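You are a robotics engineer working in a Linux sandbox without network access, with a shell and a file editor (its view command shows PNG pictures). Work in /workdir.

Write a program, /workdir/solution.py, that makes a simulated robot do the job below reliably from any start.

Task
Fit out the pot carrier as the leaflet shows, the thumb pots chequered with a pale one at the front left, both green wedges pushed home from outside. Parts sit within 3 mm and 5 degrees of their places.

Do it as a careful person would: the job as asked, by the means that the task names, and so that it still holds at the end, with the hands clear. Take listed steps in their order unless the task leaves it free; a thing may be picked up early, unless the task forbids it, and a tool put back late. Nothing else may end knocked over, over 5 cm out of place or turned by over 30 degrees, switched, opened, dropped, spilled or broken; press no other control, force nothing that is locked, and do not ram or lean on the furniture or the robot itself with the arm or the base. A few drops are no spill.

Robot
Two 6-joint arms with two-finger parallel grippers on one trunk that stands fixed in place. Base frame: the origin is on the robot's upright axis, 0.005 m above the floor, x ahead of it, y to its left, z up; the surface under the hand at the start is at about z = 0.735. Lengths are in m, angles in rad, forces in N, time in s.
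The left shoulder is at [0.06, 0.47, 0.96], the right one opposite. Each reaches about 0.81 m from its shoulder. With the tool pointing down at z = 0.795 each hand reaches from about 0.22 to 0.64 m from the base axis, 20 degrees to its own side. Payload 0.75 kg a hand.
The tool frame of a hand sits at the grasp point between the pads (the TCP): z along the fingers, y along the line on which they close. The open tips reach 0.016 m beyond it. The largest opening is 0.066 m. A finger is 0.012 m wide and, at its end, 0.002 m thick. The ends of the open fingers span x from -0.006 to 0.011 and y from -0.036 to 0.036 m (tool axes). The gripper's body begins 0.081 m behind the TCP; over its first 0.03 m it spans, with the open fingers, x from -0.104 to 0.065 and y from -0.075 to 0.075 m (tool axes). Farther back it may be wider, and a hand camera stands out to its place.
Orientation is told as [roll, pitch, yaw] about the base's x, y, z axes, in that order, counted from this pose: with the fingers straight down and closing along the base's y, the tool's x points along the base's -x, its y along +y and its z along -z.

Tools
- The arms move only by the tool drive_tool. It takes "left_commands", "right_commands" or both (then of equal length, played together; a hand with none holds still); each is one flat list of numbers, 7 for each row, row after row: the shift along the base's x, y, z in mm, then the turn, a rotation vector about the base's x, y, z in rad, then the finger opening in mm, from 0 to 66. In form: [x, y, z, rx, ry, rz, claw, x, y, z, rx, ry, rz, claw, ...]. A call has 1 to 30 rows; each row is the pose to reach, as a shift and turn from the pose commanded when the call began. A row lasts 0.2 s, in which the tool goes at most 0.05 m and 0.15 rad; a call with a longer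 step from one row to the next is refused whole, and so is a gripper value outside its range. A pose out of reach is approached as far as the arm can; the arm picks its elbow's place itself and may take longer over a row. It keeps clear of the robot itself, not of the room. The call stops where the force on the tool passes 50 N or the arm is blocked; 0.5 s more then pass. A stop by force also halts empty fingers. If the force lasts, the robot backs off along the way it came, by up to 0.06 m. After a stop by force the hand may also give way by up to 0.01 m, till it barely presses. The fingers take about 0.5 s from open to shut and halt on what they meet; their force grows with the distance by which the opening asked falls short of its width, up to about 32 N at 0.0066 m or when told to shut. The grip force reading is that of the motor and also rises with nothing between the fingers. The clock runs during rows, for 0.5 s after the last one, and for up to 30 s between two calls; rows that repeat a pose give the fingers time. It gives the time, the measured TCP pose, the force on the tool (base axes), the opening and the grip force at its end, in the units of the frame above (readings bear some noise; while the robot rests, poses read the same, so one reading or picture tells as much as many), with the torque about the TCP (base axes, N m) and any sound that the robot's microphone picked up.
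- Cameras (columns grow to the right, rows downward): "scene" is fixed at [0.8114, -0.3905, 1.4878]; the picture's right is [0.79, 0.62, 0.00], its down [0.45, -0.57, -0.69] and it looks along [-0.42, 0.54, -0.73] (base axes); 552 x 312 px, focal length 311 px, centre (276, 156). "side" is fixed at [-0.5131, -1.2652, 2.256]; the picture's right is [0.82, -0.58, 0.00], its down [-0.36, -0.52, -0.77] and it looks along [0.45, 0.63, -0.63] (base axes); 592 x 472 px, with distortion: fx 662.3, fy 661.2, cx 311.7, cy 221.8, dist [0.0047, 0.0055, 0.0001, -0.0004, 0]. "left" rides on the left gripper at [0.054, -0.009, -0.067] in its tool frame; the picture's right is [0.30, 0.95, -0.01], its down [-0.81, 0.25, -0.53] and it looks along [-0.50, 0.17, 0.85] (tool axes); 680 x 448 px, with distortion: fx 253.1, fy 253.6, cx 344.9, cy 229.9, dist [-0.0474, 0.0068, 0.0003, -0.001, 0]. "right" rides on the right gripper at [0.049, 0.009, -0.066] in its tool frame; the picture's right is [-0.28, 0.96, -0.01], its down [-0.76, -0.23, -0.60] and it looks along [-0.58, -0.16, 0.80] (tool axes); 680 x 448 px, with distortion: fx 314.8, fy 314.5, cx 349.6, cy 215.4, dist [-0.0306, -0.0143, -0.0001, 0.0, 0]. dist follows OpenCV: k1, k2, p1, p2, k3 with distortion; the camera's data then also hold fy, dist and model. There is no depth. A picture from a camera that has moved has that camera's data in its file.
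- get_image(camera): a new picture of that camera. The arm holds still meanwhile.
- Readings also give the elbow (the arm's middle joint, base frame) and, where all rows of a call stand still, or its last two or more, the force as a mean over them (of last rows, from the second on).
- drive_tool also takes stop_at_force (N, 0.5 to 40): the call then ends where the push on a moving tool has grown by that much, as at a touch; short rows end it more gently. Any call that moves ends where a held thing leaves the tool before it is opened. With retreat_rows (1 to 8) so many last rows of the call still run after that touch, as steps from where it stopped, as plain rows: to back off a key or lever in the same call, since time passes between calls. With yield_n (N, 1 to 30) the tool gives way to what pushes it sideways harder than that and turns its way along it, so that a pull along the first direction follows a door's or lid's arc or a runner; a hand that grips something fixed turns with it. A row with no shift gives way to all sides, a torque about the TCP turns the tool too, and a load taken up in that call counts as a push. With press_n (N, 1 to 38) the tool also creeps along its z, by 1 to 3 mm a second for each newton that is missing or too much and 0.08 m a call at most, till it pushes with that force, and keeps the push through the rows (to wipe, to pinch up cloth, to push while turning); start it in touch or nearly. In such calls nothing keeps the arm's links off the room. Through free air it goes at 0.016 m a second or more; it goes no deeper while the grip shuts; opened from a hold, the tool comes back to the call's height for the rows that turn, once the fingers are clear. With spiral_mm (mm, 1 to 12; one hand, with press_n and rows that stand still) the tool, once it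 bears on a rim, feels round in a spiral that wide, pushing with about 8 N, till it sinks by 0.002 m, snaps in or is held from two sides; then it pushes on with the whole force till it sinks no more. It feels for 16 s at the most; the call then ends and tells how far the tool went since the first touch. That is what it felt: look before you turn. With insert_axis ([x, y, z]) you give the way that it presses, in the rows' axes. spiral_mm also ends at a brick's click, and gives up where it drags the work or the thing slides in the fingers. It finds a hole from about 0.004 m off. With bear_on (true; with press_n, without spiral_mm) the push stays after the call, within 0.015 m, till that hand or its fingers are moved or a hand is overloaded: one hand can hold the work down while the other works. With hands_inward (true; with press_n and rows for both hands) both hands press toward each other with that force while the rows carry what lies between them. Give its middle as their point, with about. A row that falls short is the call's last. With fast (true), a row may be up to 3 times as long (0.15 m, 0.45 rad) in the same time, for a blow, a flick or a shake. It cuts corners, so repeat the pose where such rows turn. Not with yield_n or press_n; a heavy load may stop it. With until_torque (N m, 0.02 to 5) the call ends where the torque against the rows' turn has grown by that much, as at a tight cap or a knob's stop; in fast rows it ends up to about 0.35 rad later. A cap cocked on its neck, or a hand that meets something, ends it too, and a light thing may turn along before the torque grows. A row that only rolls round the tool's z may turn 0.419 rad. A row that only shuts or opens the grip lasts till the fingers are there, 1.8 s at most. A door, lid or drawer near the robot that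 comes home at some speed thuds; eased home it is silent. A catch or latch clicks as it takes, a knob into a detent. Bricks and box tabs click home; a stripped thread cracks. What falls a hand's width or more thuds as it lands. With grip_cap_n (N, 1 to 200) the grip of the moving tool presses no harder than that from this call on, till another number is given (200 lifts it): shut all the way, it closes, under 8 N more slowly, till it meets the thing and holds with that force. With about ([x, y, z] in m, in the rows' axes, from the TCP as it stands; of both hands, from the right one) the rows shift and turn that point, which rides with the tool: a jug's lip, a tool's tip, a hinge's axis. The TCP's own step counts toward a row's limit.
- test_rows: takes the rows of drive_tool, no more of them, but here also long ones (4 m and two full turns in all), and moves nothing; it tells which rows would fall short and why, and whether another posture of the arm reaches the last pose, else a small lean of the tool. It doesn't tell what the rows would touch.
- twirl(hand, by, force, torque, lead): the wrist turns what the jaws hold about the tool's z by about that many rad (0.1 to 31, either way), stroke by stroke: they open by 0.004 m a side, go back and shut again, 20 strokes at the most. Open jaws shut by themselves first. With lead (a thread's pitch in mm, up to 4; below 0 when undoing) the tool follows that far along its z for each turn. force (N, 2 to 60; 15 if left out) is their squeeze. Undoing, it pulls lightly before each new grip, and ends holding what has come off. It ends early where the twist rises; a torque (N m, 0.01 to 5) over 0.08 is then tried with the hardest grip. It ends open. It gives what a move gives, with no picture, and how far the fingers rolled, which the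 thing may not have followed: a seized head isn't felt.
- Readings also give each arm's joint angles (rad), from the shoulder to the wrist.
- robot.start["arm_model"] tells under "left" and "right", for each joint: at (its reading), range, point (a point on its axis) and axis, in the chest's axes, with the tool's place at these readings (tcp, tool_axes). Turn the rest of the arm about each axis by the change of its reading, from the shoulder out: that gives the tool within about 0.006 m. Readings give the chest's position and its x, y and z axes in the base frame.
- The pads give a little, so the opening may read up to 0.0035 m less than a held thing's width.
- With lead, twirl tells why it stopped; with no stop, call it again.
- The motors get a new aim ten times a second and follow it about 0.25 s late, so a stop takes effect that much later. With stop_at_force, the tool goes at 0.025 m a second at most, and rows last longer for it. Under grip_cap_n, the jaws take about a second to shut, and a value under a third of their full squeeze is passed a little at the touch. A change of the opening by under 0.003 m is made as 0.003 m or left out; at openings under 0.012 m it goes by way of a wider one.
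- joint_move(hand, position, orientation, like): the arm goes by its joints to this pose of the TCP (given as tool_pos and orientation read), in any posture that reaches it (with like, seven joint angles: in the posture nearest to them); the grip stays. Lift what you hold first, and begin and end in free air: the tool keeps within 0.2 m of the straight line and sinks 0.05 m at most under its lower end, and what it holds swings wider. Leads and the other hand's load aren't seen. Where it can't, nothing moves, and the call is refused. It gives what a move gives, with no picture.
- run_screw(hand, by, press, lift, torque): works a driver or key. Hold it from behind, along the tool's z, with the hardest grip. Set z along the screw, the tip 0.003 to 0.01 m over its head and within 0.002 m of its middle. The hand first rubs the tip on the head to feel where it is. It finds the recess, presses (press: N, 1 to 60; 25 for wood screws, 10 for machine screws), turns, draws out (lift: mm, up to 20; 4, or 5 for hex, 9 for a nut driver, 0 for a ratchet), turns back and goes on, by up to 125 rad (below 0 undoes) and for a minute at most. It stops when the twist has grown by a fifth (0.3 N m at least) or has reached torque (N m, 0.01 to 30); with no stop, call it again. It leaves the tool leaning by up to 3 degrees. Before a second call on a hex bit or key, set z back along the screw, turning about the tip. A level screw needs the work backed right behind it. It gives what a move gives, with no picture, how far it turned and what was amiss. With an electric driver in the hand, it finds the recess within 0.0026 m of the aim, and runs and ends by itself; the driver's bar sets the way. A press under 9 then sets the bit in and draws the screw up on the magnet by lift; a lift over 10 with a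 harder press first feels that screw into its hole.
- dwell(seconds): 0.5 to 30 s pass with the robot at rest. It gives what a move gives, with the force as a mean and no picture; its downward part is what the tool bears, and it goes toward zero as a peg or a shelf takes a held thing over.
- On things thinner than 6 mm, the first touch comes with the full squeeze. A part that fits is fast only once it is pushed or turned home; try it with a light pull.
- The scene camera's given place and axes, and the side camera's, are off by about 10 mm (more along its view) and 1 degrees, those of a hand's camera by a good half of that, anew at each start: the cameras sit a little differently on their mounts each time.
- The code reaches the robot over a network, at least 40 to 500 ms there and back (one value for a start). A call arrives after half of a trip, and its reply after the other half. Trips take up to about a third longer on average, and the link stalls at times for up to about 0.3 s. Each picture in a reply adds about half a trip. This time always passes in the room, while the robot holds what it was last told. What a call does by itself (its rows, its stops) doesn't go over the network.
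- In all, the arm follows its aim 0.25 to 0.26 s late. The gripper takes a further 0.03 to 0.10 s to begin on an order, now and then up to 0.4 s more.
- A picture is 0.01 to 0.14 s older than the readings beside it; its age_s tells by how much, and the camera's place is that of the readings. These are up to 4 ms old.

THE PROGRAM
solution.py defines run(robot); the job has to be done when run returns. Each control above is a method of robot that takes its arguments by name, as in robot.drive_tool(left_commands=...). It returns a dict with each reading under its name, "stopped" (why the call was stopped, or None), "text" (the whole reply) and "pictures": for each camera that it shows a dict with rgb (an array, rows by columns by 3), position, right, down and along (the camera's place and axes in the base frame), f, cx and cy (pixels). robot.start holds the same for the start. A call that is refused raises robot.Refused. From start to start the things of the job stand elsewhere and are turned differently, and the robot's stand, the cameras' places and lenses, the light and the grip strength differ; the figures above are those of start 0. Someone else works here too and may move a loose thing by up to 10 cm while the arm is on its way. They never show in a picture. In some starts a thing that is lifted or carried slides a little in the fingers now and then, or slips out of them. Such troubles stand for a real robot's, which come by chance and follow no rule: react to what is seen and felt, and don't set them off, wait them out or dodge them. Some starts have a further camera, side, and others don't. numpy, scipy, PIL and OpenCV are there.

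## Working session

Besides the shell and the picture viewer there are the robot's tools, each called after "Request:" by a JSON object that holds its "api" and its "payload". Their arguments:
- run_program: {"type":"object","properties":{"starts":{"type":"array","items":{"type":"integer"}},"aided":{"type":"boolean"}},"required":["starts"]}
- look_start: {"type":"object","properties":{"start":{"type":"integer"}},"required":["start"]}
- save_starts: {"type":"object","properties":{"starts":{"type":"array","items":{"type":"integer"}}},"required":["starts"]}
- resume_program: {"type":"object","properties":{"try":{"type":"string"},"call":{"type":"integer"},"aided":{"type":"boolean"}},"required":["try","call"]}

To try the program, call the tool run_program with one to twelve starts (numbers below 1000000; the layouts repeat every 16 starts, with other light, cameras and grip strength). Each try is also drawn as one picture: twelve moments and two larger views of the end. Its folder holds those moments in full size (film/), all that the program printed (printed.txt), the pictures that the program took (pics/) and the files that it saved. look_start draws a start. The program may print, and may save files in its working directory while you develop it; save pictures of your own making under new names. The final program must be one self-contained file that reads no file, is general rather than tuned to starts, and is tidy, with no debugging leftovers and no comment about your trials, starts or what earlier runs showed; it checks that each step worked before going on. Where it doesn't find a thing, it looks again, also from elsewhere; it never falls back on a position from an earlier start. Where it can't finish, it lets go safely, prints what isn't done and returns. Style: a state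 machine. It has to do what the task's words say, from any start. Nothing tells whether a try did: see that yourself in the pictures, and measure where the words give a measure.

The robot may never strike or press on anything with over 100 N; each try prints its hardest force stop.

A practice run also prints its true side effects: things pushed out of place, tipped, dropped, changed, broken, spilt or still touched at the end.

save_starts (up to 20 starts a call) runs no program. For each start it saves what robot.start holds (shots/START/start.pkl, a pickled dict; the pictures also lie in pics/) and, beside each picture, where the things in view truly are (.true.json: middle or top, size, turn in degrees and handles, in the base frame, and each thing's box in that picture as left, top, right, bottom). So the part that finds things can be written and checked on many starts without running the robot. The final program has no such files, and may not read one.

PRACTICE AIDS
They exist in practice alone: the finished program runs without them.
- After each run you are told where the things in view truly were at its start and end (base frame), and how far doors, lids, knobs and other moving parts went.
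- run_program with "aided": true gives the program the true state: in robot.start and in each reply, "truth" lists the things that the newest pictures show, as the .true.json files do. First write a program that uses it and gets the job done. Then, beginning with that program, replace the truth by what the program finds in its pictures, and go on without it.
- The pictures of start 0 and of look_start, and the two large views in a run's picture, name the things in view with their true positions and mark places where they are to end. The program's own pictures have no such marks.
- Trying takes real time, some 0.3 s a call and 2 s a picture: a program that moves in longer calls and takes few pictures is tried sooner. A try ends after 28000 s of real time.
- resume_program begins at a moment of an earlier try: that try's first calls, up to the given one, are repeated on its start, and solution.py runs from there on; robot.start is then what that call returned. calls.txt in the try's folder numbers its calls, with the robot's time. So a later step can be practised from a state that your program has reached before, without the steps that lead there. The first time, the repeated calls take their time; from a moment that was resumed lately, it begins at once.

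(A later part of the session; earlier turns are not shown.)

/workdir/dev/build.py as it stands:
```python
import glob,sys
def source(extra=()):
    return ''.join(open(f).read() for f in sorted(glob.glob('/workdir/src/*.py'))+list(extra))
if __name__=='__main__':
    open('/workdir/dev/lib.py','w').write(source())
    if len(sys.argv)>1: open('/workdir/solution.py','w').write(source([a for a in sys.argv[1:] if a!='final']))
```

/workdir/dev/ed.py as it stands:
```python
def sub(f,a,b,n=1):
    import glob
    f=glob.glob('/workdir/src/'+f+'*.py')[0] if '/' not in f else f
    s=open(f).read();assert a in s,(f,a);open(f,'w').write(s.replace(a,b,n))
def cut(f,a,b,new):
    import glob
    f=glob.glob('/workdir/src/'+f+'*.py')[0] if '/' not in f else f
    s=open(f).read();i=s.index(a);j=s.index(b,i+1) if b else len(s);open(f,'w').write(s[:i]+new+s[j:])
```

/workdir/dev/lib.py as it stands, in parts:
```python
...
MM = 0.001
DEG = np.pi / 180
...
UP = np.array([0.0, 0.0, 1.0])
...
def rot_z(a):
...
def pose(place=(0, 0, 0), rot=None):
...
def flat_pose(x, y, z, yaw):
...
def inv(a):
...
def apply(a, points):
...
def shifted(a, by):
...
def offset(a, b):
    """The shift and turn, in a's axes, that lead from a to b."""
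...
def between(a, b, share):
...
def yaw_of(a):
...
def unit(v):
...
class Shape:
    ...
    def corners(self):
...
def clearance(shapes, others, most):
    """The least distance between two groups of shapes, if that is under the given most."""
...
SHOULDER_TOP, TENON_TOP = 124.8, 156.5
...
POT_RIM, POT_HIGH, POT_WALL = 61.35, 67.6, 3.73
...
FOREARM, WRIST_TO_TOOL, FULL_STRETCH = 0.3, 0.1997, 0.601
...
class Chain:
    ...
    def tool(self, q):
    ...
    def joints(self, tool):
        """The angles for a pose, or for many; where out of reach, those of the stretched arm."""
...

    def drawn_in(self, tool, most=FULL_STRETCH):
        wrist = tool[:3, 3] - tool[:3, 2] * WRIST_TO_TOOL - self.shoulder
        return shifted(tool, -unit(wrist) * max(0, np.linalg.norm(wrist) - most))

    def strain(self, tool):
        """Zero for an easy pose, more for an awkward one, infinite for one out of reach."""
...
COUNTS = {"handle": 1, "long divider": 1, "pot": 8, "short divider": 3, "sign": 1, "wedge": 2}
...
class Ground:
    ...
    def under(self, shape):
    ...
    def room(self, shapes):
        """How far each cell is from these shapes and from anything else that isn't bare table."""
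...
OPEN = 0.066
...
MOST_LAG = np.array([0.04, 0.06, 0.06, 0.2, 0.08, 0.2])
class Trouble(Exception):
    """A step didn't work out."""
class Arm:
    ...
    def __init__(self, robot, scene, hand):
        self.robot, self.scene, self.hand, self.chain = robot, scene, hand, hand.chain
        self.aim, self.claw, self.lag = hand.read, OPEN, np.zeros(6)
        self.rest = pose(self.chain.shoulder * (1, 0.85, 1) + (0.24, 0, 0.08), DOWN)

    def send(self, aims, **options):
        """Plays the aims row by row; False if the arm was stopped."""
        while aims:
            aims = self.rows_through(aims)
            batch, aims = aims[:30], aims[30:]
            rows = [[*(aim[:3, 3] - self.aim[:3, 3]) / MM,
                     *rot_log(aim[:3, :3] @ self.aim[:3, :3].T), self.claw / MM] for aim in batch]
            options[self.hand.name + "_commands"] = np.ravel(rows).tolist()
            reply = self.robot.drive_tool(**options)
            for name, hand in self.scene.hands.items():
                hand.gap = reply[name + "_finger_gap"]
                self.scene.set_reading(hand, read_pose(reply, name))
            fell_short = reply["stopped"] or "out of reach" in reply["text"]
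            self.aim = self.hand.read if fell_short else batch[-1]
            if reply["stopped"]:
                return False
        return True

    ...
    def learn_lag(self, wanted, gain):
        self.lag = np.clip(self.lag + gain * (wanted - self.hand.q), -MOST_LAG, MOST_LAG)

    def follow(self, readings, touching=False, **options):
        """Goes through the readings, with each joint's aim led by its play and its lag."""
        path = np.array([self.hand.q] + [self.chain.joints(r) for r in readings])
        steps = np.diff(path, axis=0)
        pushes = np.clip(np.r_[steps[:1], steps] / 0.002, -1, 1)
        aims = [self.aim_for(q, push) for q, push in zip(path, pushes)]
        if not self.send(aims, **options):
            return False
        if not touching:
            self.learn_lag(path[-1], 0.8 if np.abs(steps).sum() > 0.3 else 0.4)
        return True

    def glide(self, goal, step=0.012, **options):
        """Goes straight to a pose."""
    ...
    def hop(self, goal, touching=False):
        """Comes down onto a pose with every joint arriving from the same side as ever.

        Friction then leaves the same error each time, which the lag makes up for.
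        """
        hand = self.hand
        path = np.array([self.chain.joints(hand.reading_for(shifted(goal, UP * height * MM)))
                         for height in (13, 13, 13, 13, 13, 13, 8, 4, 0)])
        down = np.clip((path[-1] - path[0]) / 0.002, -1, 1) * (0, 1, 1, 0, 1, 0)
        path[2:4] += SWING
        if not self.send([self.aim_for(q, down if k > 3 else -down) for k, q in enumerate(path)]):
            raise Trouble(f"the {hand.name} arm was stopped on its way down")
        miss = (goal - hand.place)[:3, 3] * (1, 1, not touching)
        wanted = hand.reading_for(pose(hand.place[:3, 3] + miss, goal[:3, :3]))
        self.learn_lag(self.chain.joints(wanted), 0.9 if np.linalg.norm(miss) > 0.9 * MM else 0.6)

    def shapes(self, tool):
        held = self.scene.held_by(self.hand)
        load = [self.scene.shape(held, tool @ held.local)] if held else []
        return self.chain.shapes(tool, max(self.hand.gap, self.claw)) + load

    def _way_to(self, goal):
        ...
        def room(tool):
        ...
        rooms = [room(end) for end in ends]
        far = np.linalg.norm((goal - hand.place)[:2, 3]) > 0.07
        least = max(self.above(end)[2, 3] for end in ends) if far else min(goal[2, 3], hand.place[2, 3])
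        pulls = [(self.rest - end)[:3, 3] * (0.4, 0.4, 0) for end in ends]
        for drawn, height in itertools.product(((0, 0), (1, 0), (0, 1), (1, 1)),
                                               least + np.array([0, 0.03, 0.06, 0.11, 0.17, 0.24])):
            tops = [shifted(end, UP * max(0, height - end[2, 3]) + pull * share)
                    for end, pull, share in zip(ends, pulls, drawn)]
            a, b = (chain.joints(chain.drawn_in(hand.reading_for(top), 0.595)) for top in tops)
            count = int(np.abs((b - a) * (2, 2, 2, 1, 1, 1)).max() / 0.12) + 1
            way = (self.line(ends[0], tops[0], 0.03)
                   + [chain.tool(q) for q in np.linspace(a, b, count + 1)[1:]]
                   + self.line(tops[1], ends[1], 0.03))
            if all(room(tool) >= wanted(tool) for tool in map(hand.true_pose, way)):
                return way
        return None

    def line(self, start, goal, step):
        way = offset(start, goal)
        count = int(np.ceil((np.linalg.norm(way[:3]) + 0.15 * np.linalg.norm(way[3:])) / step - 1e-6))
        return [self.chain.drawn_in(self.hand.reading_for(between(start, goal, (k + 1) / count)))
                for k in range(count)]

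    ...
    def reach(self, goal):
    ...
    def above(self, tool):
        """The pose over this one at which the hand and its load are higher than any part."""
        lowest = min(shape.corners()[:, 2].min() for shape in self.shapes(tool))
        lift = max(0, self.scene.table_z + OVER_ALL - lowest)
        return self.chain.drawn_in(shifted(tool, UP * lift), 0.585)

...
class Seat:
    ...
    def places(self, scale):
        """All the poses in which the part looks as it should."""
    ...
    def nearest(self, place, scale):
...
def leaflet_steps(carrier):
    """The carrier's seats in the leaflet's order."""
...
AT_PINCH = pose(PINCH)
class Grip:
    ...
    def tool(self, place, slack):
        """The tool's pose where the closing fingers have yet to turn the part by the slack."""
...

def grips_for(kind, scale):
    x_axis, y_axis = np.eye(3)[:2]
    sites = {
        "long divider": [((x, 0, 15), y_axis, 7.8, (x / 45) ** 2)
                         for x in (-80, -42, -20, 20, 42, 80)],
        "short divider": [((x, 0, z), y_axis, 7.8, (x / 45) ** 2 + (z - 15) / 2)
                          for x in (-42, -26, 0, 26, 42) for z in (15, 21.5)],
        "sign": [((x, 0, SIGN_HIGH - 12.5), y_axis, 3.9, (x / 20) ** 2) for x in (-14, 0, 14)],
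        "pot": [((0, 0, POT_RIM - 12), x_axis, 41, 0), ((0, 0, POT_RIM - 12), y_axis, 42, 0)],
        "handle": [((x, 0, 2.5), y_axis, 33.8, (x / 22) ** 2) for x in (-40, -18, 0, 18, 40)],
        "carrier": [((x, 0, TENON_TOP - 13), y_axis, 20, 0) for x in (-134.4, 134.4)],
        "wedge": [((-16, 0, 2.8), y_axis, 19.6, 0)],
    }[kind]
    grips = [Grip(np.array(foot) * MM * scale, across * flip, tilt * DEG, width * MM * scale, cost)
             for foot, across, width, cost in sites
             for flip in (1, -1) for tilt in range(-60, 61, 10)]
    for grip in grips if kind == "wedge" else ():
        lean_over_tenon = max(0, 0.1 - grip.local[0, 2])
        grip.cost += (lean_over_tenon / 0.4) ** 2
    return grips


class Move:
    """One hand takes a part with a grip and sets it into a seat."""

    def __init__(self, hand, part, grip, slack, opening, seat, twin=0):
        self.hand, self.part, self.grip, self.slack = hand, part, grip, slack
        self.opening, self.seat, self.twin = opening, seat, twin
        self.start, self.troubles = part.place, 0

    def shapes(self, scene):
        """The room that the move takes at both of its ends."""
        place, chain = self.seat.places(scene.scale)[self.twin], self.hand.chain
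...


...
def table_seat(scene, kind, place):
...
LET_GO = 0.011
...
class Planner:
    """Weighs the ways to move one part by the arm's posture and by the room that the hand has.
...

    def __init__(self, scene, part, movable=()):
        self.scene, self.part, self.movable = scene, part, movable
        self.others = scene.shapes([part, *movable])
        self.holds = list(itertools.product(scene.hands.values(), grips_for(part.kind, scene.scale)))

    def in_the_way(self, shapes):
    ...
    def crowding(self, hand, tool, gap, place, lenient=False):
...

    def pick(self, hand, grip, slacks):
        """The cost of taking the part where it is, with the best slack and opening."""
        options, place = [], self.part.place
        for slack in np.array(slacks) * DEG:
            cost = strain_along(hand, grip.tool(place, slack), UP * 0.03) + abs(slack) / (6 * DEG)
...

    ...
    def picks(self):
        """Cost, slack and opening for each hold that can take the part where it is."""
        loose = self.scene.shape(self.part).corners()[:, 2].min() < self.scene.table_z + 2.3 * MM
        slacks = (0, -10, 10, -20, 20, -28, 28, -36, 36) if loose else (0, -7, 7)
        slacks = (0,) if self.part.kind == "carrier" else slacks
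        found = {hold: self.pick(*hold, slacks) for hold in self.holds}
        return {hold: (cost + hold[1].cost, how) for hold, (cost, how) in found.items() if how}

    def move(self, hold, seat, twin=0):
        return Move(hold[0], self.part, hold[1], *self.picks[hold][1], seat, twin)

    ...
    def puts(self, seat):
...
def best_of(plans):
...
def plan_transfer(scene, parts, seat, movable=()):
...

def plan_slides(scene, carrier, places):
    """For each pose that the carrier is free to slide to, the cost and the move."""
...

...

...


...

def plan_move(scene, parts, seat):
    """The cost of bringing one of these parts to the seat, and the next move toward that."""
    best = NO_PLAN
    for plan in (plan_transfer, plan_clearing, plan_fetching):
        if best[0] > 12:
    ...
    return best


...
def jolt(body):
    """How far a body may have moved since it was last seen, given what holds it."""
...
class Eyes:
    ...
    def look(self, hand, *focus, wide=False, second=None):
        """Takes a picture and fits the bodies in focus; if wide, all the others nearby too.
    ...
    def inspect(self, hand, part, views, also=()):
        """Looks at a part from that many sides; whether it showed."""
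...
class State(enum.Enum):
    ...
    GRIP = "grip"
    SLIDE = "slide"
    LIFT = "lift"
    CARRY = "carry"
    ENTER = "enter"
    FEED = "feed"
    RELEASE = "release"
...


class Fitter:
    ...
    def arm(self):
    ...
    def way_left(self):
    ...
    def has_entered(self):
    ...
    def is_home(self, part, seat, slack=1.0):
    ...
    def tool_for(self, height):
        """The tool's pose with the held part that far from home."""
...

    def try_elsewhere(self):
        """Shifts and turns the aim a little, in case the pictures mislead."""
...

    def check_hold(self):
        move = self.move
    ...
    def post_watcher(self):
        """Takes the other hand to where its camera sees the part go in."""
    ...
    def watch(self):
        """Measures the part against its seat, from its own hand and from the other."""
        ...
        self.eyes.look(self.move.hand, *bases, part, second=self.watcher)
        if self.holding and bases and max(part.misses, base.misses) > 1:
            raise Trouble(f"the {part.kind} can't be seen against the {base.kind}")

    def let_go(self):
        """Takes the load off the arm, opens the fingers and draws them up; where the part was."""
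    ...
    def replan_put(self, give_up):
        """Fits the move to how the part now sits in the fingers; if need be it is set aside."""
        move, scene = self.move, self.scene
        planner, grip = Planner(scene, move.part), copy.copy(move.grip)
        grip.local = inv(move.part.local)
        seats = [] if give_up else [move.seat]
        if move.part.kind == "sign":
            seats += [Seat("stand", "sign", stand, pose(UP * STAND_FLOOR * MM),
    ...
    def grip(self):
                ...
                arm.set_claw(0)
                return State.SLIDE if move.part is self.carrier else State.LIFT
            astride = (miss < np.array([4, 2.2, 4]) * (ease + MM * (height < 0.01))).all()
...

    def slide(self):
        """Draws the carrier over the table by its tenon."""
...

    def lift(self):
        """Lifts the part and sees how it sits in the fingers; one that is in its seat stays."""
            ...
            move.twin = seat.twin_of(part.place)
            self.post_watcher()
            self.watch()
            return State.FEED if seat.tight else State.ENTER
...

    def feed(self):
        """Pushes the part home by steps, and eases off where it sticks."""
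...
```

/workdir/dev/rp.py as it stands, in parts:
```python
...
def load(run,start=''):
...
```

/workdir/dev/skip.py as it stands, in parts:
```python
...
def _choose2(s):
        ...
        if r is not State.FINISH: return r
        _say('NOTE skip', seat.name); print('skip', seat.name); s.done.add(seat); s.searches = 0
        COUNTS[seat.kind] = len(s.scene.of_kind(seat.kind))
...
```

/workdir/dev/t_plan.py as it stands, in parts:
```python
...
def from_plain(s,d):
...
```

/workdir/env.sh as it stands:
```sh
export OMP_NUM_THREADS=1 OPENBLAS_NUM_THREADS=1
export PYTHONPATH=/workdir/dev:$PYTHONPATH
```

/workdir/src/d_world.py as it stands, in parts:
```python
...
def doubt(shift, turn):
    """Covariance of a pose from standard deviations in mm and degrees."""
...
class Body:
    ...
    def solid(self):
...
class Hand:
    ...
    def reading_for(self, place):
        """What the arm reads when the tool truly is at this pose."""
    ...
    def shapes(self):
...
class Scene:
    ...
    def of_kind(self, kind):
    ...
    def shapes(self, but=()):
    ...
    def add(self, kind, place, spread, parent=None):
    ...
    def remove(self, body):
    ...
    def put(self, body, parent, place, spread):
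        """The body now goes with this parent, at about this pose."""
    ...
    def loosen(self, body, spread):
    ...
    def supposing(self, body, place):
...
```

View /workdir/v/a.png

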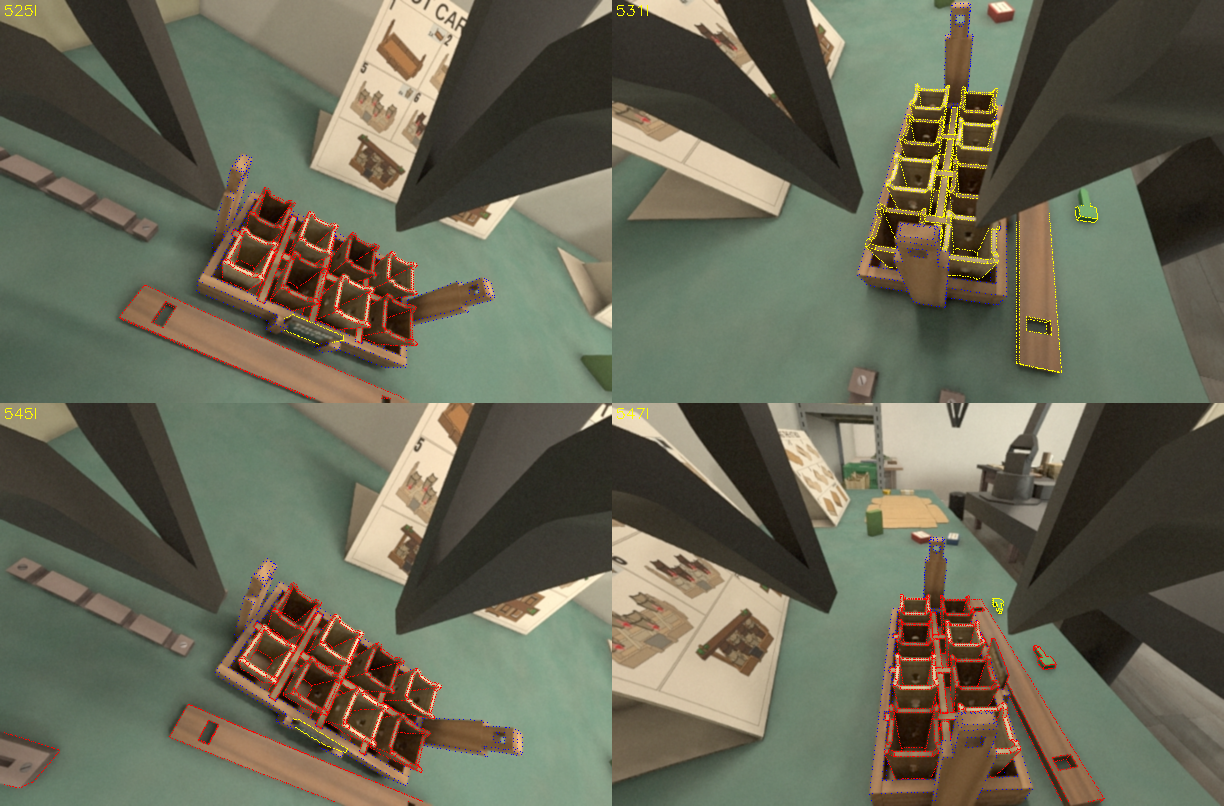

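```bash
cd /workdir && . env.sh && python3 - <<'E'
from ed import *
# --- reach
sub('b_','''    def drawn_in(self, tool, most=FULL_STRETCH):
        wrist = tool[:3, 3] - tool[:3, 2] * WRIST_TO_TOOL - self.shoulder
        return shifted(tool, -unit(wrist) * max(0, np.linalg.norm(wrist) - most))
''','''    def drawn_in(self, tool, most):
        wrist = tool[:3, 3] - tool[:3, 2] * WRIST_TO_TOOL - self.shoulder
        return shifted(tool, -unit(wrist) * max(0, np.linalg.norm(wrist) - most))

    def within_reach(self, tool, most=FULL_STRETCH):
        return self.tool(np.clip(self.joints(self.drawn_in(tool, most)), self.low, self.high))
''')
sub('f_','chain.joints(chain.drawn_in(hand.reading_for(top), 0.595))','chain.joints(chain.within_reach(hand.reading_for(top), 0.595))')
sub('f_','return [self.chain.drawn_in(self.hand','return [self.chain.within_reach(self.hand')
sub('f_','return self.chain.drawn_in(shifted(tool, UP * lift), 0.585)','return self.chain.within_reach(shifted(tool, UP * lift), 0.585)')
sub('f_','''        """Plays the aims row by row; False if the arm was stopped."""
''','''        """Plays the aims row by row; False if the arm was stopped."""
''')
sub('f_','''            fell_short = reply["stopped"] or "out of reach" in reply["text"]
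            self.aim = self.hand.read if fell_short else batch[-1]
''','''            self.fell_short = reply["stopped"] or "out of reach" in reply["text"]
            self.aim = self.hand.read if self.fell_short else batch[-1]
''')
sub('f_','''        self.aim, self.claw, self.lag = hand.read, OPEN, np.zeros(6)
''','''        self.aim, self.claw, self.lag, self.fell_short = hand.read, OPEN, np.zeros(6), False
''')
sub('f_','''        self.lag = np.clip(self.lag + gain * (wanted - self.hand.q), -MOST_LAG, MOST_LAG)
''','''        if not self.fell_short:
            self.lag = np.clip(self.lag + gain * (wanted - self.hand.q), -MOST_LAG, MOST_LAG)
''')
cut('f_','''        miss = (goal - hand.place)[:3, 3] * (1, 1, not touching)''','''    def shapes(self, tool):''','''        if not touching:
            miss = np.linalg.norm((goal - hand.place)[:3, 3])
            self.learn_lag(path[-1], 0.9 if miss > 1.2 * MM else 0.55)

''')
# --- planner: towing
sub('g_','''def grips_for(kind, scale):
    x_axis, y_axis = np.eye(3)[:2]
    sites = {
''','''def grips_for(kind, scale, towed):
    """The grips by which a part can be carried, or else towed over the table."""
    x_axis, y_axis = np.eye(3)[:2]
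    tow_sites = {
        "carrier": [((x, 0, TENON_TOP - 13), y_axis, 20, 0) for x in (-134.4, 134.4)],
        "handle": [((x, 0, 2.5), y_axis, 33.8, 0) for x in (-157, -115, 115, 157)],
    }
    sites = tow_sites[kind] if towed else {
''')
sub('g_','''        "pot": [((0, 0, POT_RIM - 12), x_axis, 41, 0), ((0, 0, POT_RIM - 12), y_axis, 42, 0)],
''','''        "pot": [((0, 0, POT_RIM - depth), across, width - depth / 6, (20 - depth) / 6)
                for across, width in ((x_axis, 43), (y_axis, 44)) for depth in (12, 20)],
''')
sub('g_','''        "carrier": [((x, 0, TENON_TOP - 13), y_axis, 20, 0) for x in (-134.4, 134.4)],
        "wedge"''','''        "wedge"''')
sub('g_','''    """One hand takes a part with a grip and sets it into a seat."""

    def __init__(self, hand, part, grip, slack, opening, seat, twin=0):''','''    """One hand takes a part with a grip and sets it into a seat, or tows it there."""

    def __init__(self, hand, part, grip, slack, opening, seat, twin, towed):''')
sub('g_','self.opening, self.seat, self.twin = opening, seat, twin','self.opening, self.seat, self.twin, self.towed = opening, seat, twin, towed')
sub('g_','''    def __init__(self, scene, part, movable=()):
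        self.scene, self.part, self.movable = scene, part, movable
        self.others = scene.shapes([part, *movable])
        self.holds = list(itertools.product(scene.hands.values(), grips_for(part.kind, scene.scale)))
''','''    def __init__(self, scene, part, movable=(), towed=False):
        self.scene, self.part, self.movable, self.towed = scene, part, movable, towed
        self.others = scene.shapes([part, *movable])
        self.holds = list(itertools.product(scene.hands.values(),
                                            grips_for(part.kind, scene.scale, towed)))
''')
sub('g_','slacks = (0,) if self.part.kind == "carrier" else slacks','slacks = (0,) if self.towed else slacks')
sub('g_','*self.picks[hold][1], seat, twin)','*self.picks[hold][1], seat, twin, self.towed)')
cut('g_','def plan_slides(','def plan_move(','''def plan_tows(scene, part, places):
    """For each pose that the part is free to be towed to, the cost and the move."""
    planner, here = Planner(scene, part, towed=True), scene.shape(part)
    others = [scene.shape(body) for body in scene.bodies if part not in (body, body.parent)]
    bare = (scene.ground.room([]) > 0.012) | scene.ground.under(here)
    least = [clearance([here], [other], 0.008) - 0.001 for other in others]

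    def is_free(place):
        shape = scene.shape(part, place)
        return bare[scene.ground.under(shape)].all() and all(
            clearance([shape], [other], room) >= room for other, room in zip(others, least))

    for place in places:
        cost, hold = best_of((cost + hand.chain.strain(place @ grip.local), (hand, grip))
                             for (hand, grip), (cost, _) in planner.picks.items())
        if cost < np.inf and all(is_free(between(part.place, place, k / 5)) for k in range(1, 6)):
            way, (hand, grip) = offset(part.place, place), hold
            cost += planner.crowding(hand, place @ grip.local, grip.width + LET_GO, place)
            yield (cost + 4 + (np.hypot(*way[:2]) / 0.04) ** 2 + (way[5] / (15 * DEG)) ** 2,
                   planner.move(hold, table_seat(scene, part.kind, place)))


def plan_towing(scene, parts, seat):
    """A tow of the carrier or the handle that brings the seat within reach or frees the part."""
    carrier = seat.parent
    far_end = max((-1, 1), key=lambda end: carrier.place[1, 0] * carrier.place[1, 3] * end)
    pivot = pose((-0.05 * far_end, 0, 0))
    options = list(plan_tows(scene, carrier, [
        carrier.place @ pivot @ flat_pose(far * far_end, 0, 0, turn * DEG) @ inv(pivot)
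        for far in (-0.03, 0, 0.03, 0.06, 0.09) for turn in (-16, -8, 0, 8, 16) if far or turn]))
    if seat.kind == "handle" and parts[0].parent is scene.table:
        options += plan_tows(scene, parts[0], [
            parts[0].place @ flat_pose(along, aside, 0, turn * DEG) for turn in (-7, 0, 7)
            for along in (-0.08, 0, 0.08) for aside in (-0.04, -0.02, 0, 0.02, 0.04)])

    def after(option, rest_of_cost):
        cost, move = option
        with scene.supposing(move.part, move.seat.places(scene.scale)[0]):
            return cost + rest_of_cost(), move

    def roughly():
        planner = Planner(scene, parts[0])
        planner.holds = planner.holds[::2]
        return best_of(planner.picks.values())[0] + min(planner.puts(seat).values())

    likeliest = sorted(options, key=lambda option: after(option, roughly)[0])[:4]
    return best_of(after(option, lambda: plan_transfer(scene, parts, seat)[0]) for option in likeliest)


''')
sub('g_','plan_clearing, plan_fetching)','plan_clearing, plan_towing)')
# --- job
sub('i_','SLIDE = "slide"','TOW = "tow"')
sub('i_','plan_slides(','plan_tows(')
sub('i_','State.SLIDE if move.part is self.carrier else','State.TOW if move.towed else')
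cut('i_','    def slide(self):','    def lift(self):','''    def tow(self):
        """Draws the part over the table."""
        move, scene, part = self.move, self.scene, self.move.part
        start, goal = part.place, move.seat.places(scene.scale)[0]
        hold = inv(start) @ move.hand.place
        steps = int(np.linalg.norm(((goal - start) @ hold)[:3, 3]) / 0.02) + 1
        for step in range(steps):
            before = move.hand.place
            self.arm.glide(between(start, goal, (step + 1) / steps) @ hold, 0.004, touching=True)
            motion = move.hand.place @ inv(before)
            guess = pose((*(motion @ part.place)[:2, 3], start[2, 3]),
                         rot_z(yaw_of(motion)) @ part.place[:3, :3])
            scene.put(part, scene.table, guess, jolt(part))
            self.eyes.look(move.hand, part)
        self.let_go()
        scene.loosen(part, jolt(part))
        self.eyes.inspect(move.hand, part, 1)
        if part is self.carrier:
            self.reviewed.clear()
        return State.CHOOSE

''')
sub('i_','''        if self.holding and bases and max(part.misses, base.misses) > 1:
            raise Trouble(f"the {part.kind} can't be seen against the {base.kind}")
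''','''        if self.holding and bases and (base.misses or part.misses > 1):
            raise Trouble(f"the {part.kind} can't be seen against the {base.kind}")
        if self.holding and self.has_slid(3):
            raise Trouble(f"the {part.kind} has slid in the fingers")
''')
sub('i_','''    def check_hold(self):''','''    def has_slid(self, slack):
        way = offset(self.move.hold, inv(self.move.part.local) @ AT_PINCH) / slack
        return np.linalg.norm(way[:3]) > 3 * MM or np.linalg.norm(way[3:]) > 2.5 * DEG

    def check_hold(self):''')
sub('i_','''        grip.local = inv(move.part.local)
''','''        grip.local = inv(move.part.local)
        move.hold = grip.local @ AT_PINCH
''')
sub('g_','self.start, self.troubles = part.place, 0','self.start, self.hold, self.troubles = part.place, grip.local @ AT_PINCH, 0')
cut('i_','''        self.post_watcher()
        arm.reach(shifted(self.tool_for(clear)''','''    def feed(self):''','''        if self.has_slid(1):
            return State.CARRY
        self.post_watcher()
        for tries in range(4):
            arm.reach(shifted(self.tool_for(clear), UP * (1 - seat.way[2]) * 0.012))
            self.watch()
            if self.off_aim(clear) < (4 + tries) * MM:
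                return State.ENTER if seat.tight else State.SET_DOWN
        raise Trouble(f"the arm doesn't bring the {move.part.kind} to its place")

    def set_down(self):
        """Lowers the part onto its place, and tries again until it stands right."""
        move, seat = self.move, self.move.seat
        for tries in range(6):
            self.hover(5 * MM, 2 * MM if seat is self.seat else 5 * MM)
            self.arm.hop(self.tool_for(-(1.2 + 0.4 * tries) * MM), touching=True)
            self.watch()
            if self.way_left() < (1.3 + 0.4 * tries) * MM:
                if seat is not self.seat or self.is_home(move.part, seat, 0.7 + 0.1 * tries):
                    return State.RELEASE
        raise Trouble(f"the {move.part.kind} doesn't come down on its place")

    def enter(self):
        """Lines the part up and dips it into its seat, again and again till it is in."""
        move, seat = self.move, self.move.seat
        gate = seat.entry * self.scene.scale
        for tries in range(7):
            if tries > 1:
                self.try_elsewhere()
            self.hover(gate + 4 * MM, 0.9 * MM)
            if seat.way[2] < 0.5:
                return State.FEED
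            self.arm.hop(self.tool_for(gate - 5 * MM), touching=True)
            self.watch()
            if self.has_entered():
                return State.FEED
        raise Trouble(f"the {move.part.kind} won't go in")

''')
sub('i_','''    ENTER = "enter"
''','''    SET_DOWN = "set_down"
    ENTER = "enter"
''')
sub('i_','''    def try_elsewhere(self):''','''    def off_aim(self, height):
        """How far the held part's ends are beside where they are aimed."""
        part = self.move.part
        ends = np.outer((-1, 1), part.solid.high * (1, 0, 0))
        apart = apply(self.tool_for(height) @ part.local, ends) - apply(part.place, ends)
        return np.linalg.norm(apart[:, :2], axis=1).max()

    def hover(self, height, near):
        """Hops to that far from home until the arm has learnt to come near enough."""
        for tries in range(5):
            self.arm.hop(self.tool_for(height))
            self.watch()
            too_high = (self.move.hand.place - self.tool_for(height))[2, 3]
            if max(self.off_aim(height), abs(too_high) / 2) < near * (1 + 0.4 * tries):
                return
        raise Trouble(f"the arm doesn't hold the {self.move.part.kind} steady")

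    def try_elsewhere(self):''')
sub('i_','''        move, scene = self.move, self.scene
        scene.put(move.part, move.seat.parent, self.let_go(), doubt((0.2, 0.2, 0.6), 0.3))
''','''        move, scene, place = self.move, self.scene, self.let_go()
        sunk = (move.seat.nearest(place, scene.scale) - place)[2, 3]
        scene.put(move.part, move.seat.parent, shifted(place, UP * max(0, sunk)),
                  doubt((0.2, 0.2, 0.6), 0.3))
''')
E
sed -i 's/if st==.ENTER. and k>1:/if st=="ENTER" and k>1 and v[2]<32.5:/' dev/ent.py
python3 - <<'E'
import re
s=open('/workdir/dev/skip.py').read()
s=s.replace("s.done.add(seat); s.searches = 0","s.seats.remove(seat); s.searches = 0")
s=s.replace("        COUNTS[","        if seat.kind == 'handle': return State.FINISH\n        COUNTS[")
open('/workdir/dev/skip.py','w').write(s)
E
python3 dev/build.py; cat > dev/t_one.py <<'E'
# t_one.py run start n : plan the next move from a dumped scene
from t_plan import *
def load_scene(run,s,n):
    d=pickle.load(open(glob.glob(f'/workdir/runs/{int(run):03d}_start{s}/scene{int(n):04d}.pkl')[0],'rb'));sc=from_plain(int(s),d)
    seat=[t for t in leaflet_steps(sc.of_kind('carrier')[0]) if t.name not in d['done']][0]
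    sh=[np.median(b.shades) for b in sc.of_kind('pot') if b.shades];mid=(max(sh)+min(sh))/2
    return sc,seat,[b for b in sc.of_kind(seat.kind) if b.seat in(None,seat.name) and (seat.pale is None or (np.median(b.shades)>mid)==seat.pale)]
if __name__=='__main__':
  sc,seat,parts=load_scene(*sys.argv[1:4])
  for k in range(3):
    t=time.time();c,m=plan_move(sc,parts,seat);print(seat.name,round(c,1),'%.1fs'%(time.time()-t))
    if not m: break
    T=m.seat.places(sc.scale)[m.twin];print(' ',m.part.kind,m.hand.name,m.seat.name,m.towed,(m.grip.point/MM).round(),m.grip.local[:3,2].round(2),(offset(m.part.place,T)*1000).round())
    if m.seat is seat: break
    m.part.local=inv(m.part.parent.place)@T
E
python3 dev/t_one.py 12 39 527; python3 dev/t_one.py 12 39 547
```

```text
handle 8.0 58.2s
  carrier left table True [-124.    0.  137.] [ 0.  0. -1.] [  30.    7.    0.    0.   -0. -140.]
handle 3.1 4.8s
  handle left handle False [17.  0.  7.] [-0.17  0.   -0.98] [ -37. -106.  117.   -7.   -0. -108.]
left wedge 0.5 0.7s
  wedge left left wedge False [-15.   0.   7.] [ 0.  0. -1.] [-153.  173.  127.    2.    3. -122.]
```

```bash
cd /workdir && . env.sh && python3 - <<'E'
from ed import *
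sub('g_','''        loose = self.scene.shape(self.part).corners()[:, 2].min() < self.scene.table_z + 2.3 * MM
        slacks = (0, -10, 10, -20, 20, -28, 28, -36, 36) if loose else (0, -7, 7)
        slacks = (0,) if self.towed else slacks
        found = {hold: self.pick(*hold, slacks) for hold in self.holds}
''','''        found = {hold: self.pick(*hold) for hold in self.holds}
''')
sub('g_','def pick(self, hand, grip, slacks):','def pick(self, hand, grip):')
sub('g_','np.array(slacks) * DEG','np.array(self.slacks) * DEG')
sub('g_','''                                            grips_for(part.kind, scene.scale, towed)))
''','''                                            grips_for(part.kind, scene.scale, towed)))
        loose = scene.shape(part).corners()[:, 2].min() < scene.table_z + 2.3 * MM
        self.slacks = (0, -10, 10, -20, 20, -28, 28, -36, 36) if loose else (0, -7, 7)
        if towed or part.kind == "handle":
            self.slacks = (0,)
''')
sub('g_','planner.holds = planner.holds[::2]','planner.holds, planner.slacks = planner.holds[::2], (0,)')
sub('g_','''            yield (cost + 4 + (np.hypot(*way[:2]) / 0.04) ** 2 + (way[5] / (15 * DEG)) ** 2,
''','''            far = (np.hypot(*way[:2]) / 0.04) ** 2 + (way[5] / (15 * DEG)) ** 2
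            yield (cost + (4 + far if part.kind == "carrier" else 2 + far / 5),
''')
E
python3 dev/build.py; python3 - <<'E'
from t_one import *
import lib
sc,seat,parts=load_scene(12,39,527)
pl=Planner(sc,parts[0],towed=True)
for (h,g),(c,how) in sorted(pl.picks.items(),key=lambda x:x[1][0])[:4]: print(h.name,(g.point/MM).round(),g.local[:3,2].round(2),round(c,1),how)
P=[parts[0].place @ flat_pose(along, aside, 0, turn * DEG) for turn in (-7, 0, 7) for along in (-0.08, 0, 0.08) for aside in (-0.04, -0.02, 0, 0.02, 0.04)]
for c,m in plan_tows(sc,parts[0],P): print(round(c,1),(offset(m.part.place,m.seat.places(sc.scale)[0])*1000).round())
E
python3 dev/t_one.py 12 39 527; python3 dev/t_one.py 12 39 543
```

```text
left [145.   0.   8.] [-0.5   0.   -0.87] 0.6 (np.float64(0.0), np.float64(0.057291887136133667))
left [145.   0.   8.] [-0.5   0.   -0.87] 0.8 (np.float64(0.0), np.float64(0.057291887136133667))
left [145.   0.   8.] [-0.34  0.   -0.94] 0.8 (np.float64(0.0), np.float64(0.057291887136133667))
left [145.   0.   9.] [-0.64  0.   -0.77] 0.9 (np.float64(0.0), np.float64(0.057291887136133667))
3.5 [  80.    0.   -0.   -0.   -0. -122.]
inf [-80.  -0.   0.   0.   0.   0.]
2.9 [0. 0. 0. 0. 0. 0.]
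3.4 [80.  0. -0.  0.  0.  0.]
4.5 [80. 20. -0.  0.  0.  0.]
6.0 [-80.  -0.   0.   0.   0. 122.]
inf [  0.   0.   0.   0.   0. 122.]
inf [  0.  20.  -0.   0.   0. 122.]
handle 4.6 10.6s
  handle left table True [145.   0.   8.] [-0.5   0.   -0.87] [80. 20. -0.  0.  0.  0.]
handle 0.1 0.6s
  handle left handle False [0. 0. 6.] [ 0.  0. -1.] [ -87. -118.  117.   -7.    0.   32.]
handle 4.7 6.9s
  handle right table True [-145.    0.    8.] [ 0.34  0.   -0.94] [  0.  20.   0.   0.   0. 122.]
handle 2.0 0.7s
  handle left handle False [-17.   0.   6.] [ 0.  0. -1.] [   5. -121.  116.   -8.    0. -241.]
```

```bash
cd /workdir && cat src/e_search.py
```

```text
# ---------------------------------------------------------------- finding parts on the table

STUFF = {"carrier": "wood", "handle": "wood", "wedge": "green"}
COUNTS = {"handle": 1, "long divider": 1, "pot": 8, "short divider": 3, "sign": 1, "wedge": 2}
PERIODS = {"pot": np.pi / 2, "wedge": 2 * np.pi}
SLATS = ("long divider", "short divider", "sign")
AT_REST = {kind: doubt((2.5, 2.5, 3), (2, 1.5, 3)) if kind in SLATS
           else doubt((2.5, 2.5, 0.3), (0.3, 0.3, 4)) for kind in SOLIDS}


def covered(picture, shapes):
    """Which pixels these shapes, given in the camera's axes, cover."""
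    mask = np.zeros(picture.size[::-1], np.uint8)
    for shape in shapes:
        for piece in shape.solid.pieces:
            points = apply(shape.place, piece * shape.scale)
            points = np.linspace(points[:, None], points, 5).reshape(-1, 3)
            points = points[points[:, 2] > 0.3 * np.linalg.norm(points, axis=1)]
            if len(points) > 2:
                outline = cv2.convexHull(np.round(picture.project(points)).astype(np.int32))
                cv2.fillConvexPoly(mask, outline, 1)
    return cv2.dilate(mask, np.ones((5, 5))) > 0


class Search:
    """Looks through pictures for a kind of part, at every spot and turn on the table."""

    def __init__(self, scene, pictures, kind, rest, blur):
        self.scene, self.pictures, self.kind, self.blur = scene, pictures, kind, blur
        self.solid, self.cell = SOLIDS[kind], 1.3 * blur * MM
        corners = self.solid.corners @ rest.T * scene.scale
        middle = (corners.min(0) + corners.max(0)) / 2
        self.lying = pose((-middle[0], -middle[1], -corners[:, 2].min()), rest)
        self.radius = np.linalg.norm((corners - middle)[:, :2], axis=1).max()
        self.breadth = np.ptp(corners[:, :2], axis=0).min()
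        self._choose_edges()

    def _choose_edges(self):
        """Takes points on the edges that show from most sides, and points just within."""
        solid = self.solid
        eyes = [rot_z(a) @ (0.2, 0, 0.35) for a in np.arange(8) * np.pi / 4 + 0.3]
        lifted = solid.points + solid.outward * 0.1 * MM
        shown = np.mean([solid.hit(eye, lifted) > 1 for eye in apply(inv(self.lying), eyes)], 0)
        chosen = np.flatnonzero((shown > 0.6) & ~solid.hollow)
        ways = np.abs(solid.along[chosen]).argmax(1)
        chosen = chosen[np.argsort(solid.rank[chosen] * np.bincount(ways)[ways] ** 0.3)[:240]]
        chosen = np.random.default_rng(0).permutation(chosen)[:60]
        points = solid.points[chosen] * self.scene.scale
        self.points = apply(self.lying, points)
        self.ahead = apply(self.lying, points + solid.along[chosen] * MM)
        self.within = apply(self.lying, points - solid.outward[chosen] * 2.7 * MM)[:24]

    def _filled(self, spots, height):
        """Whether the pictures leave room for the part's colour at this height over each spot."""
        points = np.dstack([spots, np.full(spots.shape[:2], self.scene.table_z + height)])
        votes = np.zeros(spots.shape[:2])
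        for picture in self.pictures:
            pixels = picture.pixels(points)
            stuff = cv2.dilate(picture.stuff[STUFF.get(self.kind, "any")], np.ones((5, 5)))
            vote = np.where(picture.explained, 0, 3 * stuff - 2).astype(np.float32)
            near = np.linalg.norm(points - picture.camera[:3, 3], axis=2) < 0.6
            votes += picture.sample(vote, pixels) * picture.inside(pixels) * near
        on_table = self.scene.ground.in_the_open(spots, 0.025 + self.breadth / 2)
        return np.where(on_table, np.sign(np.round(votes)), -1)

    def _roomy_places(self, period):
        """Rows of x, y and turn at which the part would lie within its colour."""
        spots = np.stack(np.mgrid[0.15:0.85:self.cell, -0.42:0.72:self.cell], -1)
        levels, level_of = np.unique(np.round(self.within[:, 2] / 0.006), return_inverse=True)
        rim = int(self.radius / self.cell) + 2
        filled = np.array([np.pad(self._filled(spots, self.within[level_of == k, 2].mean()), rim)
                           for k in range(len(levels))], np.int8)
        rows, columns = spots.shape[:2]
        places, fills = [], []
        for yaw in np.arange(0, period, min(1.2 * self.cell / self.radius, 0.14)):
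            cells = np.round((self.within @ rot_z(yaw).T)[:, :2] / self.cell).astype(int) + rim
            fill = sum(filled[k, i:i + rows, j:j + columns] for k, (i, j) in zip(level_of, cells))
            roomy = fill > 0.55 * len(cells)
            places.append(np.c_[spots[roomy], np.full(roomy.sum(), yaw)])
            fills.append(fill[roomy])
        return np.concatenate(places)[np.argsort(-np.concatenate(fills), kind="stable")[:150000]]

    def _edge_scores(self, places, count):
        turns = Rotation.from_rotvec(places[:, 2:] * UP).as_matrix().transpose(0, 2, 1)
        feet = np.c_[places[:, :2], np.full(len(places), self.scene.table_z)]
        total, weight = np.zeros(len(places)), np.zeros(len(places))
        for picture in self.pictures:
            near = (picture.inside(picture.pixels(feet), -20)
                    & (np.linalg.norm(feet - picture.camera[:3, 3], axis=1) < 0.55))
            axes = (turns[near] @ picture.camera[:3, :3]).astype(np.float32)
            origins = apply(inv(picture.camera), feet[near]).astype(np.float32)[:, None]
            pixels, ahead = (picture.project(p[:count].astype(np.float32) @ axes + origins)
                             for p in (self.points, self.ahead))
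            column, row = np.clip(pixels + 0.5, 0, picture.size - 1).astype(int).transpose(2, 0, 1)
            shown = picture.inside(pixels) & ~picture.explained[row, column]
            bins = bin_of((ahead - pixels)[..., ::-1] * (-1, 1))
            total[near] += (picture.edge_maps(self.blur / 2)[bins, row, column] * shown).sum(1)
            weight[near] += shown.sum(1)
        return total / (weight + 0.6 * count)

    def best(self, number, period):
        """The likeliest poses, no two of them alike."""
        places = self._roomy_places(period)
        for count, kept in ((16, 6000), (60, 2000)):
            if len(places):
                scores = self._edge_scores(places, count)
                places = places[np.argsort(-scores)[:min(kept, (scores > 0.1).sum())]]
        found = []
        while len(places) and len(found) < number:
            x, y, yaw = places[0]
            found.append(flat_pose(x, y, self.scene.table_z, yaw) @ self.lying)
            apart = (np.hypot(places[:, 0] - x, places[:, 1] - y)
                     + self.radius * np.abs(wrap(places[:, 2] - yaw, period)))
            places = places[apart > 5 * self.cell]
        return found


def explain(scene, picture, but=()):
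    picture.explained = covered(picture, [shape for shape, _ in scene.screens(picture, but)])


def find_carrier(scene, pictures):
    """Finds the carrier picture by picture, as the arms' errors aren't known yet."""
    spread, found = with_scale(doubt((8, 8, 10), 2.3), 0.02), []
    on_holder = SOLIDS["carrier"].points[:, 1] < -68 * MM
    front = np.zeros(3)
    for picture in pictures:
        explain(scene, picture)
        for place in Search(scene, [picture], "carrier", np.eye(3), 6).best(3, np.pi):
            fit = scene.edge_fit(picture, "carrier", place).solve(spread)
            if fit.share > 0.72 and fit.count > 250:
                place = nudged(place, fit.step[:6])
                found.append((fit.share, picture, place))
                for way in (place, place @ HALF_TURN):
                    holder = scene.edge_fit(picture, "carrier", way, usable=on_holder)
                    front -= way[:3, 1] * holder.count * (holder.solve(SETTLING).share - 0.5)
                break
    if not found:
        return None
    found.sort(key=lambda f: -f[0])
    place = found[0][2] @ (HALF_TURN if found[0][2][:3, 1] @ front > 0 else np.eye(4))
    carrier = scene.add("carrier", flat_pose(*place[:2, 3], scene.table_z, yaw_of(place)),
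                        doubt((25, 25, 0.05), (0.02, 0.02, 5)))
    surest = [picture for _, picture, _ in found]
    for picture in surest + [p for p in pictures if p not in surest]:
        scene.recall(picture)
        picture.hand.calibrations += bool(scene.see([picture], carrier, least=0.7))
    return carrier


def support(scene, pictures, kind, place, but=()):
    """The share of a supposed part's edges that the three best pictures of it show."""
    spread = in_own_axes(doubt((2, 2, 1.5), (0.7, 0.7, 2)), place)
    near = sorted(pictures, key=lambda p: np.linalg.norm((p.camera - place)[:3, 3]))
    fits = [scene.edge_fit(p, kind, place, but) for p in near
            if p.inside(p.pixels(place[:3, 3]), -60)]
    fits = [f.solve(with_scale(spread, 0.003)) for f in sorted(fits, key=lambda f: -f.count)[:3]]
    return mean_of(fits, lambda fit: fit.share, 12)


def refind_carrier(scene, pictures, carrier):
    """Finds the carrier after it was moved, with all that it holds; whether it showed."""
    load = [body for body in scene.bodies if carrier in (body, body.parent)]
    for picture in pictures:
        scene.recall(picture)
        explain(scene, picture, load)
    best, most = None, 0.62
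    for place in Search(scene, pictures, "carrier", np.eye(3), 3).best(8, np.pi):
        place = place @ (HALF_TURN if place[:3, 0] @ carrier.place[:3, 0] < 0 else np.eye(4))
        with scene.supposing(carrier, place):
            share = support(scene, pictures, "carrier", place, [carrier])
        if share > most:
            best, most = place, share
    if best is None:
        return False
    scene.put(carrier, scene.table, best, doubt((3, 3, 0.05), (0.02, 0.02, 2)))
    for picture in pictures:
        scene.recall(picture)
        scene.see([picture], carrier, least=0.62)
    return True


def is_vacant(scene, kind, place):
    shape = Shape(SOLIDS[kind], place, scene.scale)
    core = apply(place, (shape.solid.points - shape.solid.outward * 2.4 * MM)[::7] * scene.scale)
    return (all(np.mean(other.solid.depth(other.own(core)) > 0) < 0.1 for other in scene.shapes())
            and all(np.linalg.norm(scene.shape(twin).middle - shape.middle) > 0.016
                    for twin in scene.of_kind(kind)))


def find_parts(scene, pictures, kind, number, rests):
    """Adds up to that many parts of a kind, lying in one of the given ways, and returns them."""
    for picture in pictures:
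        scene.recall(picture)
        explain(scene, picture)
    places = [place for rest, period in rests
              for place in Search(scene, pictures, kind, rest, 2.4).best(5 + 3 * number, period)]
    if kind == "pot":
        places += [place @ QUARTER_TURN for place in places]
    shares = [support(scene, pictures, kind, place) for place in places]
    found = []
    for k in np.argsort(shares)[::-1]:
        if shares[k] > 0.58 and len(found) < number and is_vacant(scene, kind, places[k]):
            found.append(scene.add(kind, places[k], in_own_axes(AT_REST[kind], places[k])))
    for picture in pictures:
        scene.recall(picture)
        for body in found:
            if scene.see([picture], body, least=0.65) and kind == "pot":
                scene.study_pot(picture, body)
    return found
```

```bash
cd /workdir && . env.sh
python3 dev/build.py dev/hooks.py dev/skip.py dev/rec.py && python3 -c "import solution" && cat dev/dry.py | head -20
```

```text
# dry run with an ideal robot (no pictures rendered)
import sys,pickle,os;sys.path.insert(0,'/workdir');os.chdir('/tmp')
import solution as S,numpy as np
class Fake:
    Refused=RuntimeError
    def __init__(s,n):
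        s.start=pickle.load(open(f'/workdir/shots/{n}/start.pkl','rb'));s.T={h:S.read_pose(s.start,h) for h in S.HANDS};s.m={h:S.inv(s.T[h])@S.told_camera(s.start['pictures'][h]) for h in S.HANDS}
    def drive_tool(s,**kw):
        r={'stopped':None,'text':''}
        for h in S.HANDS:
            if h+'_commands' in kw:
                w=np.array(kw[h+'_commands'][-7:]);s.T[h]=S.pose(s.T[h][:3,3]+w[:3]/1000,S.rot_exp(w[3:6])@s.T[h][:3,:3]);print(h[0],len(kw[h+'_commands'])//7,s.T[h][:3,3].round(2),end='; ')
            r.update({h+'_tool_pos':s.T[h][:3,3],h+'_orientation':S.Rotation.from_matrix(s.T[h][:3,:3]@S.DOWN).as_euler('xyz'),h+'_finger_gap':.066})
        return r
    def get_image(s,camera):
        C=s.T[camera]@s.m[camera];return {'pictures':{camera:{**s.start['pictures'][camera],'position':C[:3,3],'right':C[:3,0],'down':C[:3,1],'along':C[:3,2]}}}
S.FRICTION=True
S.run(Fake(int(sys.argv[1])))
```

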